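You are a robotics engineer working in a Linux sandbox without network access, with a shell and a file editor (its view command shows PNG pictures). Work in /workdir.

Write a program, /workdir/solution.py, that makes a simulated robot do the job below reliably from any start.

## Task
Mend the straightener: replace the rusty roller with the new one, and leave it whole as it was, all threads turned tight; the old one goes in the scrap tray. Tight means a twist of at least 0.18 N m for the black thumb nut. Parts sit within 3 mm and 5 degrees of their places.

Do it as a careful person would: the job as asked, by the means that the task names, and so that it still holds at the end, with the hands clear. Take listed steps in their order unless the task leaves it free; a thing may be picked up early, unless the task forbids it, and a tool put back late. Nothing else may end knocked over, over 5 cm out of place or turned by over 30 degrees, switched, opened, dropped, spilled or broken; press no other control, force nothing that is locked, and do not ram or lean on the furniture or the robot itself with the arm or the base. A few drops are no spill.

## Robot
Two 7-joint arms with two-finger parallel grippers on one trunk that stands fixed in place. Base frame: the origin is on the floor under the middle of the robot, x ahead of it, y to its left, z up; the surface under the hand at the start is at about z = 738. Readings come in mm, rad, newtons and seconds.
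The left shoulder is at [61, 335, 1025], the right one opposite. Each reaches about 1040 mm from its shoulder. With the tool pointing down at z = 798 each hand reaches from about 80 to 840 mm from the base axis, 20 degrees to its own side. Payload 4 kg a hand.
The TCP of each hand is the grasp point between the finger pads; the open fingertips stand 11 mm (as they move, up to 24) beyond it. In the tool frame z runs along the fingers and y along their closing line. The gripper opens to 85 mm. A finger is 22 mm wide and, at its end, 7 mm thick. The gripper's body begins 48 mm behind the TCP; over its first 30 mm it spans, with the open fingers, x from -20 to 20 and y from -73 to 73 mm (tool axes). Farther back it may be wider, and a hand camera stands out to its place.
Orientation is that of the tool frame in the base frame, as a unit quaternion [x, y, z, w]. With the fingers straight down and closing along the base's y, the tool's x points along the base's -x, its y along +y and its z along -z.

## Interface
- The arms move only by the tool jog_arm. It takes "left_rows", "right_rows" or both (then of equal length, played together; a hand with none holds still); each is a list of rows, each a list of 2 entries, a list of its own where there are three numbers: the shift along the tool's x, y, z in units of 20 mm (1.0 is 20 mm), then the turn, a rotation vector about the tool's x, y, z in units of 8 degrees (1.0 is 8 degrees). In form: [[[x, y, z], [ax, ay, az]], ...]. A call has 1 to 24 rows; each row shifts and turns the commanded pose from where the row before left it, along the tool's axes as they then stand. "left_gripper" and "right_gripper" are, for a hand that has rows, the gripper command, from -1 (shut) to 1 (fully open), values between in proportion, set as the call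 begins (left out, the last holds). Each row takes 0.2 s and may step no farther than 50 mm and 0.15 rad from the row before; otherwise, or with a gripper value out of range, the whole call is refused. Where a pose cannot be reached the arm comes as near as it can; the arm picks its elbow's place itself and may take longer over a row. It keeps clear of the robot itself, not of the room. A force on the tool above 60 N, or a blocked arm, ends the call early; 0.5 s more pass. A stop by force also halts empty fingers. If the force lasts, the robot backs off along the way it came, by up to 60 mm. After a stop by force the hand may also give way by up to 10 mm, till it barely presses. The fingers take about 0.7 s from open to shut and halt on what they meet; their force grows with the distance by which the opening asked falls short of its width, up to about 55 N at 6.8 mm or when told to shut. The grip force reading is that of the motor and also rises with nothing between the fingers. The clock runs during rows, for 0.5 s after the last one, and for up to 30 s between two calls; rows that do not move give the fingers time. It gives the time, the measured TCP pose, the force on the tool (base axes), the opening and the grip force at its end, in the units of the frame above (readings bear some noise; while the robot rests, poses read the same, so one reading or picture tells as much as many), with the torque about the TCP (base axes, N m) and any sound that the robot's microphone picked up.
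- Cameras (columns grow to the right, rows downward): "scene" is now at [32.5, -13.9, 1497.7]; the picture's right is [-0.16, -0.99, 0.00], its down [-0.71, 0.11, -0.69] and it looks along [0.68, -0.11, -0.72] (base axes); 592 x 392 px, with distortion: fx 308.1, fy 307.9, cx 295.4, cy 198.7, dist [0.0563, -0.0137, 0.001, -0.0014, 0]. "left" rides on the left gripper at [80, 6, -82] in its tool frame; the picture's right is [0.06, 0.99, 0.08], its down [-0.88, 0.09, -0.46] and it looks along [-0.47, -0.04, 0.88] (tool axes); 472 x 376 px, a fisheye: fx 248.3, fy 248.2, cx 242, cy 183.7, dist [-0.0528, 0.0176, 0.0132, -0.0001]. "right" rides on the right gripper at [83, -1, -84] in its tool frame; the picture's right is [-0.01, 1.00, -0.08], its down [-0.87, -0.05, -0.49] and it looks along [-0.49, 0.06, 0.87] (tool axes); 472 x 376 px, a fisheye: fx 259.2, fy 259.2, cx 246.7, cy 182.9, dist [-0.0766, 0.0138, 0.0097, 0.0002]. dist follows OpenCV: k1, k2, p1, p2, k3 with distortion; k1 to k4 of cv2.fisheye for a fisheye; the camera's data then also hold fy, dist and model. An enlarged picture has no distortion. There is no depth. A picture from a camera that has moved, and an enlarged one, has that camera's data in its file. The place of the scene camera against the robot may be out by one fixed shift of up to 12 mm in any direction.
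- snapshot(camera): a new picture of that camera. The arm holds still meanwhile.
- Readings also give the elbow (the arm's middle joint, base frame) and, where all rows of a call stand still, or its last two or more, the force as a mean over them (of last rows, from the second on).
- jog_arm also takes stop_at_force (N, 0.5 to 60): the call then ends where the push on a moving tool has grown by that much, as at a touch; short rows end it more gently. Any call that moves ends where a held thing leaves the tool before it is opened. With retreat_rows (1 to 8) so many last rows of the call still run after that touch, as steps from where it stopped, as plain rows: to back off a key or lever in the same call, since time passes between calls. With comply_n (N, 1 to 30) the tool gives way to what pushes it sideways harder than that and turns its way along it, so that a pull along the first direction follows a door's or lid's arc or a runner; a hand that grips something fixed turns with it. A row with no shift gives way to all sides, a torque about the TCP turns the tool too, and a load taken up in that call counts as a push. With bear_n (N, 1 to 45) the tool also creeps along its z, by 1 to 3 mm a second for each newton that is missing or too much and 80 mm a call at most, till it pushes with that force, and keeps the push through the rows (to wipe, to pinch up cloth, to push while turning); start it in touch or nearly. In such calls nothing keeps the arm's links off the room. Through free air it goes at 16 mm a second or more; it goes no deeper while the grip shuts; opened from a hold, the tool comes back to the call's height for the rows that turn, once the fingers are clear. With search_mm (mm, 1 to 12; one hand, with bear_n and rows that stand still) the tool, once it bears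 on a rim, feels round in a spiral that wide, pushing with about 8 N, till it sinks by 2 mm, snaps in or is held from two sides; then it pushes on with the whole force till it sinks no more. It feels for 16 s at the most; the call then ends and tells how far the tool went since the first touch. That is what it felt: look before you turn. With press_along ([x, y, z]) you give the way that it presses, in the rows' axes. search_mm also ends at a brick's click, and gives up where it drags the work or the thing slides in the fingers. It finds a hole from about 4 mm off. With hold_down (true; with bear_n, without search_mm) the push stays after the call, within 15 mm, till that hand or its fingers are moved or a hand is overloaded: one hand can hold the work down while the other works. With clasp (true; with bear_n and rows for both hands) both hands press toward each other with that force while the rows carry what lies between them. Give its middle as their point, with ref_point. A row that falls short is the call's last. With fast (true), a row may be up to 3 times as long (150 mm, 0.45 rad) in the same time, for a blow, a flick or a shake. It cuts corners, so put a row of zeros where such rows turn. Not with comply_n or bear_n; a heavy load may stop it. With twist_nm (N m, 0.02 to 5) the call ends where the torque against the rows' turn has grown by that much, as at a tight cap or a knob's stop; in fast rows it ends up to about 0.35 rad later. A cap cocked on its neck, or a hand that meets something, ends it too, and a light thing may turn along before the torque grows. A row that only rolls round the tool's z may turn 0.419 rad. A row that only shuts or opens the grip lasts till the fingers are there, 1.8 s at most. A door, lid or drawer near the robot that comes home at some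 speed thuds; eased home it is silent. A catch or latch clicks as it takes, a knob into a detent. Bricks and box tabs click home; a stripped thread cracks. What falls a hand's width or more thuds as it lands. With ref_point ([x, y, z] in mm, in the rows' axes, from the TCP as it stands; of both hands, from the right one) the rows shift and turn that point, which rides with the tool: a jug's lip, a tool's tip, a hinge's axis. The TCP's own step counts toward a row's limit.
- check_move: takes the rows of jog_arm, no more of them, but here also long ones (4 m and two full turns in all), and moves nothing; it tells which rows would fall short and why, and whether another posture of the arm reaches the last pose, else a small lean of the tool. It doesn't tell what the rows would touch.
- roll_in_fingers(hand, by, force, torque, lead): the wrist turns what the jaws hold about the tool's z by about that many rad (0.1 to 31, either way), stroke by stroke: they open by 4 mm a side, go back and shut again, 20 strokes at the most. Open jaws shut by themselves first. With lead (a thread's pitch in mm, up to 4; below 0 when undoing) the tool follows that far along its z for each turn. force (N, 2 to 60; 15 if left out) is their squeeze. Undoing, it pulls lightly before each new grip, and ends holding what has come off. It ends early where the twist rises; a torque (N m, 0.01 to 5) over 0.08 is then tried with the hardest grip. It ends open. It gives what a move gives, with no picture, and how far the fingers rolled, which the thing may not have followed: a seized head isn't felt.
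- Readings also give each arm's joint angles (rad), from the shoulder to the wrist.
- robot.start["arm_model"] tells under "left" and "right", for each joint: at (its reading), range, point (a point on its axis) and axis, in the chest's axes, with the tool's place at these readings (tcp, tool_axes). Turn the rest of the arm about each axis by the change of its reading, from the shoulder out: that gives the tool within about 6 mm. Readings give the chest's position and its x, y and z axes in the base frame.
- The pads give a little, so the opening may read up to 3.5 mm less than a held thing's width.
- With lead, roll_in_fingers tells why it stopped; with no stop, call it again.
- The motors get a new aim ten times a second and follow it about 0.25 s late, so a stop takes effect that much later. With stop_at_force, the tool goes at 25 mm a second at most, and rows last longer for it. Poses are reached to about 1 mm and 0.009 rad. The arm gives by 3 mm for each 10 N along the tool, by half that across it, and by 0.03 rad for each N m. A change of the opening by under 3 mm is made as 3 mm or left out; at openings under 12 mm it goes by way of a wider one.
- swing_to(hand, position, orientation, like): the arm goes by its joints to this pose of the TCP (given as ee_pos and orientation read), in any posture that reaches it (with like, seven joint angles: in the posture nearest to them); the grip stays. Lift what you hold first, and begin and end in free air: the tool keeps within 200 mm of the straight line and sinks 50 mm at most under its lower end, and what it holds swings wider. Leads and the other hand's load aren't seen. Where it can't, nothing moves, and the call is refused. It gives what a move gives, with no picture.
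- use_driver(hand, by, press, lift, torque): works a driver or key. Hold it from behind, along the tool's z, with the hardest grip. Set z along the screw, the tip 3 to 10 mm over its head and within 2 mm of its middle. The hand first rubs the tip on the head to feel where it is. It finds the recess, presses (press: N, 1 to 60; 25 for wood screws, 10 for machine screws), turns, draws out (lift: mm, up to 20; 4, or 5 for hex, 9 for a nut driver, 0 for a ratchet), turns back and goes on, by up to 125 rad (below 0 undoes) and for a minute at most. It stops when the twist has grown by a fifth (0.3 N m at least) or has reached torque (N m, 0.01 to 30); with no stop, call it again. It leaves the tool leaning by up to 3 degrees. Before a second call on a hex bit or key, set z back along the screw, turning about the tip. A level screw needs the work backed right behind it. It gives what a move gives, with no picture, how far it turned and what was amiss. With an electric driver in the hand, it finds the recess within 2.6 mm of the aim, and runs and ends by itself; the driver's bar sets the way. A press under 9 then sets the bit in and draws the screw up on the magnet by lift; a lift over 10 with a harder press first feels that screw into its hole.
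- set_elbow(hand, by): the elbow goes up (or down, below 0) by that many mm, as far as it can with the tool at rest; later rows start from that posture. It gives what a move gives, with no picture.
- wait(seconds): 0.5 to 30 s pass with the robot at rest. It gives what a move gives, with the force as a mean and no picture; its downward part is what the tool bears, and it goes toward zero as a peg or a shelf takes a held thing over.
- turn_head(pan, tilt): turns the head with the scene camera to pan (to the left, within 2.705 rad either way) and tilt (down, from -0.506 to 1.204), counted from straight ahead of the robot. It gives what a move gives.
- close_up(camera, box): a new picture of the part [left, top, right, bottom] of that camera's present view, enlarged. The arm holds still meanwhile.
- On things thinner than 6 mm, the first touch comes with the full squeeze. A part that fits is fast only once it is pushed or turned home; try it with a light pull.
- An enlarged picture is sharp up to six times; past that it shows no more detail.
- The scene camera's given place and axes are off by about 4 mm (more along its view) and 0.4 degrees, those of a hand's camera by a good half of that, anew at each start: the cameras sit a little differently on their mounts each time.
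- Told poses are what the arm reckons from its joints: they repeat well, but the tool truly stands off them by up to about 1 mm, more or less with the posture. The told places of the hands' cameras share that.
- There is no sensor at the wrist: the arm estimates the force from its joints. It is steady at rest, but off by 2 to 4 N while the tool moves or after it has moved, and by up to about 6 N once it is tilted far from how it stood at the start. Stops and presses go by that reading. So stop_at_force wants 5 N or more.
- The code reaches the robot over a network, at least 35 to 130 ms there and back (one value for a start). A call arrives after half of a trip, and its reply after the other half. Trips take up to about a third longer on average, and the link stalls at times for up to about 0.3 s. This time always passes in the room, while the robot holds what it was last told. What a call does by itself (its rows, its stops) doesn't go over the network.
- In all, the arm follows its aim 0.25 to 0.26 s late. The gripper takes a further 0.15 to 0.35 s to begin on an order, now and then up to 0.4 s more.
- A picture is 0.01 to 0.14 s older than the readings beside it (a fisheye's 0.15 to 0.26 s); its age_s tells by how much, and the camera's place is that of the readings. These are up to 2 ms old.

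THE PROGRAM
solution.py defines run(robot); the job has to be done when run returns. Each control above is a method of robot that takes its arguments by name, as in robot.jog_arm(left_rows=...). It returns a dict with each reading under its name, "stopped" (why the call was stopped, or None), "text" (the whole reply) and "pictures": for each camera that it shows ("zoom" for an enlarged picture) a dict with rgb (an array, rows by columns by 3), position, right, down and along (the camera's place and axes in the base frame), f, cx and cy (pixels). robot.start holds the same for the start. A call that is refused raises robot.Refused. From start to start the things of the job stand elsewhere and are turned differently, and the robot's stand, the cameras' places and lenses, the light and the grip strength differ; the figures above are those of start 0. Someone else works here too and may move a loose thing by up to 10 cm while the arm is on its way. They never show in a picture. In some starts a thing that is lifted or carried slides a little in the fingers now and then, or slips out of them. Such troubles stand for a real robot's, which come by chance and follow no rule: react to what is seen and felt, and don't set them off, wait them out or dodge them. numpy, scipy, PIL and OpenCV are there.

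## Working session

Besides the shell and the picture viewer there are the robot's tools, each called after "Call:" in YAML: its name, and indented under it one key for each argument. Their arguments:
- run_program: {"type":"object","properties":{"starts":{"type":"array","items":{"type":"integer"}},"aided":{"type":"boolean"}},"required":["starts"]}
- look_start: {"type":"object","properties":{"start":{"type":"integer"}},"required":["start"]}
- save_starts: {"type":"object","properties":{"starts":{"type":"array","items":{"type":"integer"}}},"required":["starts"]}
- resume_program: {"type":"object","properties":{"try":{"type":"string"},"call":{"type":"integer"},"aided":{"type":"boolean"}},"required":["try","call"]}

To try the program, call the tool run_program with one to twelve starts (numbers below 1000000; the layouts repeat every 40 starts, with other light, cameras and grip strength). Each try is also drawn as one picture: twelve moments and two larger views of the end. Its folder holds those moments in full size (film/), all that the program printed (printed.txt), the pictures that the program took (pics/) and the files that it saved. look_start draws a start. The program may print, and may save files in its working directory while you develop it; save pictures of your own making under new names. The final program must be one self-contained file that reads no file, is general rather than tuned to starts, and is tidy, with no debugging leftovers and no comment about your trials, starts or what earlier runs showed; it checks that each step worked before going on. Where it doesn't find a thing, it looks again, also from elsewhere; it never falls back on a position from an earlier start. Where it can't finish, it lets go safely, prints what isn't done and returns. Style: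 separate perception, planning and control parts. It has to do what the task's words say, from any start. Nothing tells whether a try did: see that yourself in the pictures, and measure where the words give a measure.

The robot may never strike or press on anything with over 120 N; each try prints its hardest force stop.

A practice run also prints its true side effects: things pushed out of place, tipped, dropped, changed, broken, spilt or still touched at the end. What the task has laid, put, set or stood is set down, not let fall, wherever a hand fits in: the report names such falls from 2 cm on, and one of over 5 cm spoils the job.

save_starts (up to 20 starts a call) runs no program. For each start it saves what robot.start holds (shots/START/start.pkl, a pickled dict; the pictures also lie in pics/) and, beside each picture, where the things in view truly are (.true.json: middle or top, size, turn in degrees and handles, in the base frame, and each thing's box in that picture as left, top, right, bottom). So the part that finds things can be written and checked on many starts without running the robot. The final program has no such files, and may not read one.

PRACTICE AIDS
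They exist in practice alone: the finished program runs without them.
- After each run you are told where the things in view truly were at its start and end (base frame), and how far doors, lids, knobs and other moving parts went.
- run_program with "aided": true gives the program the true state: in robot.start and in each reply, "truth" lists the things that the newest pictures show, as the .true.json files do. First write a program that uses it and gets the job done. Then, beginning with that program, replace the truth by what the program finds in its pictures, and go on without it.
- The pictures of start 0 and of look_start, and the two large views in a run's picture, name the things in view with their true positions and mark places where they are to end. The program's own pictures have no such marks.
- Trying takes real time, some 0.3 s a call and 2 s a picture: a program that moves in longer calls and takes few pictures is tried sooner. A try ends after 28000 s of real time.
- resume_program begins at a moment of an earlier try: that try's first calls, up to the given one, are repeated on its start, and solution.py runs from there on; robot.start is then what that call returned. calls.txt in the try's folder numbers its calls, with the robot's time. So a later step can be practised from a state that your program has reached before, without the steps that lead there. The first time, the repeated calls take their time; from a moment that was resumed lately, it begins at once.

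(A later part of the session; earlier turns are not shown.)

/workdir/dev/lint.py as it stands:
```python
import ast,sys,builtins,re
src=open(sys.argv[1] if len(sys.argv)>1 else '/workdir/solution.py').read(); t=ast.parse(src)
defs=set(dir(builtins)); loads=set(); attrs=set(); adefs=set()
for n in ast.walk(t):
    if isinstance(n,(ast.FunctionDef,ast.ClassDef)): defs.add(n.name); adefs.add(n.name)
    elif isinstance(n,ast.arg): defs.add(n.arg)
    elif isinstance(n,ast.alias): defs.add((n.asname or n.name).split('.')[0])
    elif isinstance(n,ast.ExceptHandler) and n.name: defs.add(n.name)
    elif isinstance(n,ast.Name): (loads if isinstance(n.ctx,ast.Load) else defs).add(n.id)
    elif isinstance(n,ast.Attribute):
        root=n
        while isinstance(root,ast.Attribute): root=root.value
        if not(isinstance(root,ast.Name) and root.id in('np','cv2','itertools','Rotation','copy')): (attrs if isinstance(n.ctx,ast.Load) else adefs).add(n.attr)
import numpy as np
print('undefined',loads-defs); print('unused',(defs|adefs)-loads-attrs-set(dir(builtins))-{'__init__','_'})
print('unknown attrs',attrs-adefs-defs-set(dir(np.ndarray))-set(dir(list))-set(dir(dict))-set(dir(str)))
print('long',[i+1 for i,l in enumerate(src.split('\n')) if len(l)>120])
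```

```bash
cd /workdir && ls && wc -l src/*.py && cat dev/build.sh && python dev/lint.py; cat src/e_job.py
```

```text
dev
pics
runs
shots
solution.py
src
src_v1
src_v2
src_v3
start0
  139 src/a_head.py
  479 src/b_percept.py
  360 src/c_plan.py
  415 src/d_robot.py
  313 src/e_job.py
 1706 total
#!/bin/bash
# dev/build.sh [extra files]  -> solution.py
cd /workdir && cat src/*.py "$@" > solution.py && python -c "import ast;ast.parse(open('solution.py').read())" && wc -l solution.py
undefined set()
unused {'pickle', '__getattr__'}
unknown attrs {'wait', 'fun', 'as_rotvec', 'wraps', 'close_up', 'add', 'swing_to', 'snapshot', 'apply', 'as_matrix', 'jog_arm', 'process_time', 'turn_head'}
long [1720, 1722, 1738, 1741, 1745, 1757, 1762, 1769, 1776]
# =============================================================================
# Control: the job
# =============================================================================

ATTEMPTS = 8
LOOK_TURNS = (0, 0, 45, -45)
SURE = 0.33


class Job:
    def __init__(self, robot):
        self.robot = robot
        self.hands = left, right = [Hand(robot, side) for side in SIDES]
        left.other, right.other = right, left
        self.scene = self.hand = self.bench = None
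        self.look_turn = 0

    def steps(self):
        return [
            ("find and measure the straightener", self.survey),
            ("find the scrap tray", self.find_tray),
            ("find the new roller", lambda: self.search(self.bench.new)),
            ("take the first thumb nut off", lambda: self.take_off(self.bench.nuts[0])),
            ("take the second thumb nut off", lambda: self.take_off(self.bench.nuts[1])),
            ("take the top plate off", lambda: self.take_off(self.bench.plate)),
            ("find the rusty roller", self.find_rust),
            ("take its spacer off", lambda: self.take_off(self.bench.spacer)),
            ("put the rusty roller in the scrap tray", self.scrap),
            ("put the new roller on", lambda: self.put_on(self.bench.new)),
            ("put the spacer on", lambda: self.put_on(self.bench.spacer)),
            ("put the top plate on", lambda: self.put_on(self.bench.plate)),
            ("screw the first thumb nut tight", lambda: self.screw_on(self.bench.nuts[0])),
            ("screw the second thumb nut tight", lambda: self.screw_on(self.bench.nuts[1])),
        ]

    def attempt(self, name, step):
        """Do a step, and after trouble do it again, looking from other sides too. Returns whether it was done."""
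        for count, self.look_turn in zip(range(ATTEMPTS), itertools.cycle(LOOK_TURNS)):
            try:
                if count:
                    self.clear_hands()
                step()
                return True
            except (Trouble, self.robot.Refused) as trouble:
                print(f"While trying to {name}: {trouble}")
        return False

    def clear_hands(self):
        for hand in self.hands:
            if hand.hold:
                self.give_up_hold(hand)
            elif hand.arm.reading("grip_force") > 10:
                hand.arm.loosen_jaws()
        for hand in sorted(self.hands, key=lambda hand: hand.arm.aim[2]):
            hand.park()

    def give_up_hold(self, hand):
        """Lay aside what is still in the fingers; if it is caught or finds no place, lower it where it is."""
        arm, part = hand.arm, hand.hold.part
        if arm.holds_anything() and arm.comes_up() and not arm.feel_to(hand.travel_z + 10, force=20, pace=5):
            with suppress(Trouble, self.robot.Refused):
                self.lay_aside(hand)
        if hand.hold:
            if arm.holds_anything():
                arm.feel_to(self.bench.table_z, pace=3)
            part.lose(at_height(arm.pinch, self.bench.table_z))
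            hand.let_go(part.place)

    def hand_near(self, point, favour=100):
        """The working hand, unless the other's shoulder is nearer by more than this."""
        return min(self.hands,
                   key=lambda hand: flat_distance(point, shoulder(hand.side)) - favour * (hand is self.hand))

    # ---- finding things ----

    def survey(self):
        """Find the straightener, feel its height, and true up the working hand's camera on the plate's holes."""
        self.clear_hands()
        rough = self.find_straightener()
        hand = self.hand = self.hand_near(rough.foot - (0, 40, 0), favour=0)
        hand.camera.error = np.zeros(6)
        view = next(iter(hand.overlook(rough.foot, 110, NEAR_LOOK)), None)
        sightings = [(view, self.plate_holes(view, rough.foot, 45))]
        top = match_pattern(SEATS, sightings[0][1])[0]
        first, last = plan_spin(hand.side, top + 70 * UP)
        middle = replace(first, heading=(first.heading + last.heading) / 2)
        top = view.along_sight(top, hand.touch(top, middle))
        hand.travel_z = top[2] + 45
        hand.rise()
        for stance in (first, middle, last):
            hand.arm.move(top + 45 * UP, stance, opening=85)
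            view = hand.camera.look(top, 75)
            sightings.append((view, self.plate_holes(view, top, 15)))
        hand.camera.error, holes = fit_camera_error(sightings, top[2])
        self.bench = Bench(holes, self.scene)
        for each in self.hands:
            each.travel_z = self.bench.travel_z

    def find_straightener(self):
        for pan in (None, 0.0, -0.6, 0.6):
            if pan is not None:
                self.robot.turn_head(pan=pan, tilt=0.85)
            self.scene = View(self.robot.snapshot(camera="scene")["pictures"]["scene"])
            rough = find_plate_roughly(self.scene, np.array([600, 0, ROUGH_TABLE + PLATE_TOP]), 400)
            if rough:
                return rough
        raise Trouble("the straightener is not seen")

    @staticmethod
    def plate_holes(view, around, spread):
        holes = view and find_plate_holes(view, around, spread)
        if holes is None:
            raise Trouble("the top plate's holes are not seen")
        return holes

    def search_views(self, last, hand=None):
        """Wide looks from above, as (view, point of the table): at the last known place, then all round."""
        bench = self.bench
        for point in ([at_height(last.foot, bench.table_z)] if last else []) + bench.search_points():
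            for view in (hand or self.hand_near(point)).overlook(point, SEARCH_SPREAD, FAR_LOOK):
                yield view, point

    def find_tray(self, hand=None):
        """Find the tray: the first time by the scene camera if it shows it, after that from this hand."""
        bench, last = self.bench, self.bench.tray
        views = hand.overlook(last.foot, 120, WIDE_LOOK) if last else [self.scene]
        first_looks = [(view, last.foot if last else bench.centre) for view in views]
        for view, point in itertools.chain(first_looks, self.search_views(last, hand)):
            tray = find_tray(view, at_height(point, bench.table_z + TRAY_RIM), 450)
            if tray:
                bench.tray, bench.tray_doubt = tray, 20.0 if view is self.scene else 0.0
                return
        raise Trouble("the scrap tray is not seen")

    def may_be(self, part, view, middle):
        """Whether what shows here can be this part rather than one like it."""
        if not part.shape.bore:
            return True
        inner = part.shape.bore / 2 + 0.5
        return (colour_share(view, part.has_colour, middle, inner, inner + 2) > 0.3
                and not self.bench.is_known_ring(view, middle, part))

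    def examine(self, part, guess):
        """Look at a point from two sides. Returns (sureness, place) if the part seems to lie there."""
        bench, shape = self.bench, part.shape
        pair = self.hand_near(guess).overlook(guess, 50 + shape.length / 3, FAR_LOOK, self.look_turn, (-85, 85))
        find = pair and fit_part(pair, shape, guess, bench.table_z)
        if find and bench.can_lie_at(part, find[1]) and any(self.may_be(part, v, find[1].middle(shape)) for v in pair):
            return find
        return None

    def search(self, part):
        """Find a loose part wherever and however it lies, and note its place."""
        finds = []
        for view, point in self.search_views(part.place):
            guesses = spot_part(view, part.shape, point, SEARCH_SPREAD)
            for guess in itertools.islice((each for each in guesses if self.may_be(part, view, each)), 4):
                finds = best_first(filter(None, finds + [self.examine(part, self.bench.grounded(view, guess, part))]))
                if finds and finds[0][0] > SURE:
                    break
            if finds:
                part.place, part.lost = finds[0][1], False
                return
        raise Trouble(f"the {part.name} is not seen")

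    def confirm(self, part, hand):
        """Whether a near look shows a part upright on the table at its place, which it then makes more exact."""
        seen = self.bench.is_on_table(part.place) and hand.inspect(part.shape, part.place, 15)
        part.place = seen or part.place
        return bool(seen)

    def locate(self, part, hand):
        """Bring the place of a part that was off its seat up to date."""
        if part.lost and self.hand.inspect(part.shape, part.seat, 3):
            part.place, part.lost = None, False
        elif part.lost or not self.confirm(part, hand):
            self.search(part)
            self.confirm(part, hand)

    def find_rust(self):
        bench, k = self.bench, self.bench.scale
        for turn in (0, 45, -45):
            for view in self.hand.overlook(bench.above(bench.centre, SPACER_FOOT), 85, NEAR_LOOK, turn):
                shares = [colour_share(view, is_brown, bench.above(pin, SPACER_FOOT), 11 * k, 14 * k)
                          for pin in bench.pins]
                if max(shares) > sorted(shares)[-2] + 0.3:
                    bench.note_rust(bench.pins[np.argmax(shares)])
                    return
        raise Trouble("no roller looks rusty")

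    # ---- moving things ----

    def stances(self, hand, part, places, grips):
        return plan_carry(hand.side, [self.bench.site(part, place) for place in places], grips, self.bench.travel_z)

    def level_stances(self, hand, part, places, leans=LEANS):
        return self.stances(hand, part, places, level_grips(part.shape, places, leans))

    def stance_at(self, hand, part, place, leans=LEANS):
        stances = self.level_stances(hand, part, [place], leans)
        if stances is None:
            raise Trouble(f"the fingers find no room for the {part.name}")
        return stances[0]

    def put_at(self, hand, spot, stance):
        if not hand.set_down(spot, stance):
            self.bench.clutter.append(Block(spot.foot + 20 * UP))
            raise Trouble("something is in the way on the table")

    def lay_aside(self, hand):
        part = hand.hold.part
        for spot in self.bench.free_places(part, part.seat.foot, SIDES if part is self.bench.rusty else [hand.side]):
            if stances := self.level_stances(hand, part, [spot], [hand.hold.lean]):
                return self.put_at(hand, spot, stances[0])
        raise Trouble("there is no free place on the table")

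    def stand_aside(self, part, suits):
        """Move a part that lies badly to a free place that suits, turning it upright as far as that can be done."""
        bench, hand = self.bench, self.hand_near(part.place.foot)
        near = min(bench.studs, key=lambda stud: flat_distance(stud, shoulder(hand.side)))
        for share, spot in itertools.product((1, 0.7, 0), filter(suits, bench.free_places(part, near, SIDES))):
            grips = righting_grips(part.place, spot, share) if share else clearing_grips(part.shape, part.place, spot)
            if stances := self.stances(hand, part, [part.place, spot], grips):
                hand.take(part, part.place, stances[0], measure=False)
                return self.put_at(hand, spot, stances[1])
        drag = plan_drag(hand.side, bench.site(part, part.place), bench.travel_z)
        if not drag or part.place.foot[2] > bench.height(ROLLER_FOOT) - 5:
            raise Trouble(f"the fingers can't get at the {part.name}")
        return hand.drag(*drag)

    def make_ready(self, part, hand, goals=(), leans=LEANS):
        """See that a loose part stands where a hand can take it to the goals. Returns the stances for that.

        Returns None for a part that is on its seat, or proves to be.
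        """
        def stances_from(place):
            return self.bench.is_on_table(place) and self.level_stances(hand, part, [place, *goals], leans)

        for _ in range(5):
            if part.place:
                self.locate(part, hand)
            if not part.place:
                return None
            if stances := stances_from(part.place):
                return stances
            self.stand_aside(part, stances_from)
            part.lost = True
        raise Trouble(f"the {part.name} does not stand up")

    def take_off(self, part):
        hand = self.hand
        if self.make_ready(part, hand):
            return
        if part in self.bench.nuts:
            hand.unscrew(part)
        else:
            hand.take(part, part.seat, self.stance_at(hand, part, part.seat))
        self.lay_aside(hand)

    def scrap(self):
        bench, part, hand = self.bench, self.bench.rusty, self.hand
        if part.lost:
            self.locate(part, hand)
        if part.place and bench.is_in_tray(part.place):
            return
        stances = not part.place and self.level_stances(hand, part, [part.seat, bench.tray_floor()], LEANS[:5])
        if not stances:
            self.take_off(part)
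            hand = self.hand_near(bench.tray.foot, favour=0)
            stances = self.make_ready(part, hand, [bench.tray_floor()])
        hand.take(part, part.place or part.seat, stances[0], measure=False)
        self.find_tray(hand)
        if not hand.set_down(bench.tray_floor(), self.stance_at(hand, part, bench.tray_floor(), [hand.hold.lean])):
            raise Trouble("something is in the way at the scrap tray")
        self.find_tray(hand)
        if not bench.is_in_tray(part.place):
            part.lose(part.place.foot)
            raise Trouble("the scrap tray has moved")

    def put_on(self, part):
        hand = self.hand
        stances = self.make_ready(part, hand, [part.seat])
        if stances:
            hand.take(part, part.place, stances[0])
            hand.slip_on(stances[1])
        if not hand.inspect(part.shape, part.seat, 2.5):
            part.lose(part.seat.foot)
            raise Trouble(f"the {part.name} is not seen on its seat")

    def screw_on(self, nut):
        hand = self.hand
        ends = plan_spin(hand.side, at_height(nut.seat.foot, hand.travel_z))
        stances = self.make_ready(nut, hand, leans=[ends[0].lean])
        if stances:
            hand.take(nut, nut.place, stances[0])
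            hand.start_nut(ends[0])
        else:
            top = hand.sight_nut(nut, ends[::-1])
            hand.reach_round(nut.shape, Place(top - nut.shape.height * UP), ends[0])
        twist = hand.screw_down(nut, ends)
        gap = hand.sight_nut(nut, ends)[2] - nut.shape.height - nut.seat.foot[2]
        if gap > 2.5:
            raise Trouble(f"the {nut.name} is tight {gap:.1f} mm above the plate")
        print(f"The {nut.name} is down and tight with {twist:.2f} N m.")


def run(robot):
    job = Job(robot)
    steps = job.steps()
    while steps and job.attempt(*steps[0]):
        steps.pop(0)
    job.attempt("clear the hands", job.clear_hands)
    print("Not done: " + "; ".join(name for name, _ in steps) if steps else "The straightener is mended.")
```

```bash
cd /workdir && cat src/d_robot.py
```

```text
# =============================================================================
# Control: arms and cameras
# =============================================================================

STILL = [[0.0, 0.0, 0.0], [0.0, 0.0, 0.0]]
TOUCH = 6.0
PARKED_JOINTS = [-0.14, -0.22, 0.0, 1.99, 0.0, 1.37, 0.14]


class Arm:
    """Moves one arm to poses in the base frame, keeping track of the pose that it is commanded to."""

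    def __init__(self, robot, side):
        self.robot, self.side, self.reply = robot, side, robot.start
        self.remainder = np.zeros(3)
        self.aim_as_measured()

    def reading(self, name):
        return np.array(self.reply[f"{self.side}_{name}"])

    @property
    def axes(self):
        return Rotation.from_quat(self.reading("orientation")).as_matrix()

    @property
    def pinch(self):
        return self.reading("ee_pos") + PINCH * self.axes[:, 2]

    @property
    def heading(self):
        roughly = azimuth(self.side, self.pinch) - SIDES[self.side] * np.degrees(self.reading("joint angles")[6])
        return nearest_turn(bearing(self.axes[:, 1]) + 90, roughly)

    @property
    def is_shut(self):
        return self.reading("grip_width") < 3

    def aim_as_measured(self):
        self.aim, self.aim_axes = self.pinch, self.axes
        self.stance = Stance(self.heading, np.degrees(np.arctan2(self.axes[2, 0], -self.axes[2, 2])))

    def follow_drift(self, only_height):
        """Draw the tracked pose toward the measured one, since rows only tell steps."""
        if only_height:
            self.aim = at_height(self.aim, (self.aim[2] + self.pinch[2]) / 2)
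            return
        self.aim = self.aim + 0.3 * (self.pinch - self.aim)
        error = Rotation.from_matrix(self.aim_axes.T @ self.axes).as_rotvec()
        self.aim_axes = self.aim_axes @ Rotation.from_rotvec(0.15 * error).as_matrix()

    def rows_through(self, poses):
        """The rows that lead through these (pinch, axes) poses. Rows count in tenths of a mm; the rest carries over."""
        rows = []
        for (p, a), (q, b) in zip(poses, poses[1:]):
            step = (q - PINCH * b[:, 2]) - (p - PINCH * a[:, 2]) + self.remainder
            shift = np.round(step @ a, 1)
            self.remainder = step - a @ shift
            rows.append([(shift / 20).tolist(), (Rotation.from_matrix(a.T @ b).as_rotvec(degrees=True) / 8).tolist()])
        return rows

    def jog(self, rows, opening=None, **stops):
        orders = {f"{self.side}_rows": rows}
        if opening is not None:
            orders[f"{self.side}_gripper"] = opening / 42.5 - 1
        self.reply = self.robot.jog_arm(**orders, **stops)
        return self.reply["stopped"]

    def rest(self):
        self.reply = self.robot.wait(seconds=0.5)

    def move(self, pinch, stance=None, pace=40.0, roll_pace=22.0, opening=None, **stops):
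        """Go straight to a pose, by at most pace mm a row. Returns whether an asked stop ended the move."""
        start, first, last = self.aim, self.stance, stance or self.stance
        way, turn = pinch - start, np.array([last.heading - first.heading, last.lean - first.lean])
        only_rolls = turn[0] != 0 and last.lean == 0 and np.allclose([*self.aim_axes[:2, 2], *way[:2]], 0, atol=1e-6)
        count = int(np.ceil(max(1, np.linalg.norm(way) / pace,
                                np.linalg.norm(turn) / (roll_pace if only_rolls else min(roll_pace, 7.5)))))
        rows = self.rows_through([(start, self.aim_axes)] + [
            (start + t * way, Stance(first.heading + t * turn[0], first.lean + t * turn[1]).axes)
            for t in np.arange(1, count + 1) / count])
        stopped = None
        for piece in np.array_split(np.arange(count), -(-count // 24)):
            stopped = stopped or self.jog([rows[i] for i in piece], opening, **stops)
        self.aim, self.aim_axes, self.stance = np.array(pinch, float), last.axes, last
        if stopped and "as much as was asked" in stopped:
            self.aim = start + way * ((self.pinch - start) @ way) / (way @ way)
        elif stopped and "torque grew" in stopped:
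            self.aim_as_measured()
        elif stopped or np.linalg.norm(self.pinch - pinch) > 8 or abs(self.axes - last.axes).max() > 0.1:
            self.aim_as_measured()
            raise Trouble(stopped or f"the {self.side} hand did not get to its goal")
        elif not stops:
            self.follow_drift(only_height=only_rolls)
        return bool(stopped)

    def raise_elbow(self):
        """Bring a parked arm into the posture that the plans count on."""
        if abs(self.reading("joint angles") - PARKED_JOINTS).max() > 0.35:
            self.reply = self.robot.swing_to(hand=self.side, position=self.reading("ee_pos").tolist(),
                                             orientation=self.reading("orientation").tolist(), like=PARKED_JOINTS)
            self.aim_as_measured()

    def feel_to(self, z, force=TOUCH, pace=1.5):
        """Go straight up or down till something is met. Returns whether it was."""
        return self.move(at_height(self.aim, z), pace=pace, stop_at_force=force)

    def comes_up(self):
        """Try with a light pull whether what the fingers hold is loose. If it isn't, ease off again."""
        level, start = self.aim[2], self.pinch[2]
        self.feel_to(level + 6.5, force=TOUCH + 1, pace=2)
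        if self.pinch[2] > start + 4:
            return True
        self.feel_to(level, force=30, pace=5)
        return False

    def set_jaws(self, opening):
        if self.jog([STILL], opening):
            self.aim_as_measured()

    def holds(self, width):
        return abs(self.reading("grip_width") + 1 - width) < 3.5

    def holds_anything(self):
        self.set_jaws(0)
        return not self.is_shut

    def loosen_jaws(self):
        self.set_jaws(min(self.reading("grip_width") + 1 + 2 * JAW_GAP, 85))


class HandCamera:
    def __init__(self, arm):
        self.arm = arm
        self.frame = View(arm.robot.start["pictures"][arm.side])
        self.mount = (self.frame.position - arm.pinch) @ arm.axes, arm.axes.T @ self.frame.axes
        self.error = np.zeros(6)

    def look(self, point, radius):
        arm = self.arm
        arm.rest()
        frame = self.frame.placed(arm.pinch + arm.axes @ self.mount[0], arm.axes @ self.mount[1])
        reply = arm.robot.close_up(camera=arm.side, box=frame.box_round(outline(point, radius)))
        return View(reply["pictures"]["zoom"], arm.axes).corrected(self.error)


# =============================================================================
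# Control: what a hand can do
# =============================================================================

NEAR_LOOK, WIDE_LOOK, FAR_LOOK = 200.0, 310.0, 430.0
NUDGES = np.vstack([np.zeros(3), 1.6 * spokes(6), 3.0 * spokes(8)])
TIGHT, TORQUE_NOISE = 0.26, 0.09


@dataclass
class Hold:
    """A part in the fingers: its foot from the pinch and its axis, in tool axes, and its yaw from the heading."""
    part: Part
    offset: np.ndarray
    axis: np.ndarray
    twist: float = 0.0

    @property
    def lean(self):
        """The lean at which the part is most nearly upright."""
        return float(np.clip(np.degrees(np.arctan2(self.axis[0], -self.axis[2])), LEAN_BACK, LEAN_FORTH).round())


class Hand:
    def __init__(self, robot, side):
        self.side = side
        self.arm = Arm(robot, side)
        self.camera = HandCamera(self.arm)
        self.travel_z = ROUGH_TABLE + 145
        self.hold = self.other = None

    def rise(self):
        if self.arm.aim[2] < self.travel_z - 3:
            self.arm.move(at_height(self.arm.aim, self.travel_z))

    def go_to(self, pinch, stance, opening=None):
        self.other.park()
        self.travel(pinch, stance, opening)

    def travel(self, pinch, stance, opening=None):
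        """Go to a pose, or to above it."""
        arm, goal = self.arm, at_height(pinch, max(pinch[2], self.travel_z))
        self.rise()
        if arm.stance != arm.stance.on_the_way:
            arm.move(arm.aim, arm.stance.on_the_way)
        if stance != stance.on_the_way:
            arm.move(goal, stance.on_the_way)
        arm.move(goal, stance, opening=opening)

    def park(self):
        if np.linalg.norm(self.arm.aim - parking_place(self.side)) > 10:
            self.travel(parking_place(self.side), Stance(0))
            with suppress(self.arm.robot.Refused):
                self.arm.raise_elbow()

    def overlook(self, point, radius, distance, turn=0.0, shifts=(0,)):
        """Views of a place on the bench, from above. There are none where the arm can't get there."""
        views = []
        for pinch, stance in plan_look(self.side, point, distance, self.travel_z, turn, shifts):
            self.go_to(pinch, stance)
            views.append(self.camera.look(point, radius))
        return views

    def inspect(self, shape, place, spread):
        """Where a near look shows an upright part within so many mm of a place, or None."""
        views = self.overlook(place.foot + shape.height * UP, 25 + spread + shape.length / 3, NEAR_LOOK)
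        seen = [each for view in views for each in find_part(view, shape, place.foot, spread + 2)]
        return next((each for each in seen if flat_distance(each.foot, place.foot) < spread), None)

    def touch(self, point, stance):
        """Bring the shut fingers down on the surface that lies within 25 mm of this point. Returns its height."""
        self.go_to(point, stance, opening=0)
        self.arm.move(point + (stance.tip_depth + 25) * UP)
        if not self.arm.feel_to(point[2] + stance.tip_depth - 25, pace=2):
            raise Trouble("no surface was felt")
        return self.arm.pinch[2] - stance.tip_depth

    def drag(self, point, stance, way):
        """Bear on a part's top and draw it along the table."""
        self.touch(point, stance)
        self.arm.feel_to(self.arm.aim[2] - 4, force=20)
        self.arm.move(self.arm.aim + way, pace=2, stop_at_force=20)
        self.rise()

    def reach_round(self, shape, place, stance):
        """Bring the open fingers down on both sides of a part."""
        arm, pinch = self.arm, stance.pinch_for(shape, place)
        arm.move(pinch + 30 * UP, stance)
        if arm.move(pinch, pace=4, stop_at_force=TOUCH + 2):
            if arm.pinch[2] > pinch[2] + 2.5:
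                raise Trouble("the fingers met something on the way down")
            arm.move(arm.aim + UP)

    def close_on(self, part, any_width=False):
        if not (self.arm.holds_anything() and (any_width or self.arm.holds(part.shape.width))):
            raise Trouble(f"the {part.name} is not in the fingers")

    def seen_hold(self):
        """How the held part sits in the fingers now."""
        arm, shape = self.arm, self.hold.part.shape
        view = self.camera.look(self.held_foot() + shape.height * UP, max(shape.width / 2 + 8, 0.4 * shape.length))
        places = find_part(view, shape, self.held_foot(), 7)
        if not places or not arm.holds(shape.width):
            raise Trouble(f"the {self.hold.part.name} does not sit right in the fingers")
        twist = None if shape.bore else nearest_turn(places[0].yaw - arm.heading, 0, 180)
        return replace(self.hold, offset=(places[0].foot - arm.pinch) @ arm.axes, twist=twist)

    def check_hold(self):
        seen = self.seen_hold()
        if np.linalg.norm(seen.offset - self.hold.offset) > 1.3:
            raise Trouble(f"the {seen.part.name} slid in the fingers")
        self.hold = seen

    def held_foot(self):
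        return self.arm.pinch + self.arm.axes @ self.hold.offset

    def take(self, part, place, stance, measure=True):
        """Grip a part and lift it clear, off its pins if it is on its seat."""
        pinch = stance.pinch_for(part.shape, place)
        self.go_to(pinch, stance, stance.opening_for(part.shape, place))
        try:
            self.reach_round(part.shape, place, stance)
            self.close_on(part, any_width=place.tilt > 0)
        except Trouble:
            part.lose(place.foot)
            raise
        self.lift(part, replace(place, foot=place.foot + at_height(self.arm.pinch - pinch, 0)), measure)

    def lift(self, part, place, measure):
        arm = self.arm
        self.hold = Hold(part, (place.foot - arm.pinch) @ arm.axes, place.axis @ arm.stance.axes)
        if measure:
            self.hold = self.seen_hold()
        if part.place is None:
            if measure:
                part.seat = replace(part.seat, foot=at_height(self.held_foot(), place.foot[2]))
            if arm.feel_to(arm.aim[2] + part.post_top + 4 - place.foot[2], force=25, pace=4):
                raise Trouble(f"the {part.name} does not come off")
        self.rise()

    def carry_over(self, place, stance):
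        """Bring the held part over a place. Returns the pinch at which it would stand there."""
        if place.yaw is not None:
            stance = replace(stance, heading=nearest_turn(place.yaw - self.hold.twist, stance.heading, 180))
        pinch = place.foot - stance.axes @ self.hold.offset
        self.go_to(pinch, stance)
        if self.arm.is_shut:
            raise Trouble(f"the {self.hold.part.name} slipped from the fingers")
        return pinch

    def let_go(self, place):
        part, self.hold = self.hold.part, None
        part.place = place
        self.arm.loosen_jaws()
        self.rise()

    def set_down(self, place, stance):
        """Lower the held part onto a level surface and leave it there. Returns False if something is in the way."""
        arm, pinch = self.arm, self.carry_over(place, stance)
        sag = self.hold.part.shape.sag(stance.axes @ self.hold.axis)
        rest = at_height(pinch, max(pinch[2] + sag, place.foot[2] + stance.tip_depth))
        if arm.move(rest + 8 * UP, pace=5, stop_at_force=2 * TOUCH):
            return False
        if not arm.feel_to(rest[2] - 10):
            raise Trouble("no surface was felt")
        self.let_go(place)
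        return True

    def find_post(self, stance, depth):
        """Lower the held part till its seat's pins are this deep in it. Returns the pinch that would seat it."""
        arm, part = self.arm, self.hold.part
        self.carry_over(part.seat, stance)
        self.check_hold()
        pinch = part.seat.foot - arm.stance.axes @ self.hold.offset
        entry = pinch[2] + part.post_top - part.seat.foot[2]
        for nudge in NUDGES:
            arm.move(at_height(pinch + nudge, entry + 4))
            arm.move(at_height(pinch + nudge, entry - 6), pace=1.5, stop_at_force=TOUCH)
            if arm.pinch[2] < entry - depth:
                return pinch + nudge
            arm.move(at_height(arm.aim, entry + 4))
            self.check_hold()
        raise Trouble(f"the {part.name} does not go on")

    def slip_on(self, stance):
        """Put the held part on its seat."""
        arm, part = self.arm, self.hold.part
        seated = self.find_post(stance, depth=4)[2]
        arm.feel_to(seated + 3, force=15, pace=3)
        arm.feel_to(seated - 4)
        if arm.pinch[2] > seated + 2.5:
            raise Trouble(f"the {part.name} does not go home")
        self.let_go(None)

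    def start_nut(self, stance):
        """Press the held nut onto the start of its thread, where it stays by itself."""
        self.find_post(stance, depth=1.0)
        self.arm.feel_to(self.arm.aim[2] - 1, force=20)
        self.hold.part.place = self.hold = None

    def sight_nut(self, nut, ends):
        """The top of a nut on its stud, from a look at each end of the hand's turn."""
        top = nut.seat.foot + nut.shape.height * UP
        sightings = []
        for stance in ends:
            self.go_to(top, stance, opening=nut.shape.width + 2 * JAW_GAP)
            view = self.camera.look(top, 24)
            seen = find_rings(view, nut.shape, top, 8)
            if not seen:
                nut.lose(nut.seat.foot)
                raise Trouble(f"the {nut.name} is not seen on its stud")
            sightings.append((view, seen[0]))
        return crossing_of_sights(sightings)

    def turn_nut(self, heading, **options):
        """Turn the gripped nut till the hand has this heading, following the thread."""
        arm = self.arm
        lead = THREAD_PITCH * (heading - arm.stance.heading) / 360
        return arm.move(arm.aim + lead * UP, replace(arm.stance, heading=heading), **options)

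    def unscrew(self, nut):
        """Turn a nut off its stud and lift it."""
        arm, ends = self.arm, plan_spin(self.side, at_height(nut.seat.foot, self.travel_z))
        nut.seat = Place(at_height(self.sight_nut(nut, ends), nut.seat.foot[2]))
        self.reach_round(nut.shape, nut.seat, ends[1])
        drop, stroke = arm.aim - nut.seat.foot, ends[0].heading - ends[1].heading
        for turned in np.arange(stroke, 10 * 360, stroke):
            self.close_on(nut)
            self.turn_nut(ends[0].heading, twist_nm=1.5)
            level = arm.aim
            if turned > 3 * 360 and arm.comes_up():
                return self.lift(nut, Place(arm.pinch - drop), measure=False)
            arm.set_jaws(nut.shape.width + 2 * JAW_GAP)
            arm.move(level, ends[1])
        raise Trouble(f"the {nut.name} does not come off")

    def tighten(self, last_heading, idle_torque):
        """Turn on in small steps while the nut resists. Returns its mean twist, and whether that is surely enough."""
        twists = []
        while len(twists) < 6 or np.mean(twists[-6:]) > 0.1 and self.arm.stance.heading > last_heading:
            self.turn_nut(self.arm.stance.heading - 2.5, twist_nm=1.0)
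            twists.append(self.arm.reading("torque")[2] - idle_torque)
            recent = twists[-6:]
            if len(recent) > 1 and np.mean(recent) - 3 * TORQUE_NOISE / len(recent) ** 0.5 > TIGHT:
                return np.mean(recent), True
        return np.mean(twists[-6:]), False

    def screw_down(self, nut, ends):
        """Turn the nut between the fingers down till it is tight. Returns the twist that it took."""
        arm, axis = self.arm, self.arm.aim
        lowest = ends[0].pinch_for(nut.shape, nut.seat)[2] - 1
        turned, resists, idle_torques = 0.0, False, [0.0]
        while turned < 10 * 360:
            self.close_on(nut)
            before = arm.stance.heading
            if resists:
                twist, tight = self.tighten(ends[1].heading, np.mean(idle_torques))
                if tight:
                    arm.set_jaws(nut.shape.width + 2 * JAW_GAP)
                    return twist
                resists = twist > 0.1
            else:
                resists = self.turn_nut(ends[1].heading, roll_pace=14 if turned < 4 * 360 else 7, twist_nm=0.3)
            turned += before - arm.stance.heading
            arm.set_jaws(nut.shape.width + 2 * JAW_GAP)
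            arm.move(at_height(axis, max(axis[2] - THREAD_PITCH * turned / 360, lowest)), ends[0])
            idle_torques.append(arm.reading("torque")[2])
        raise Trouble(f"the {nut.name} does not get tight")
```

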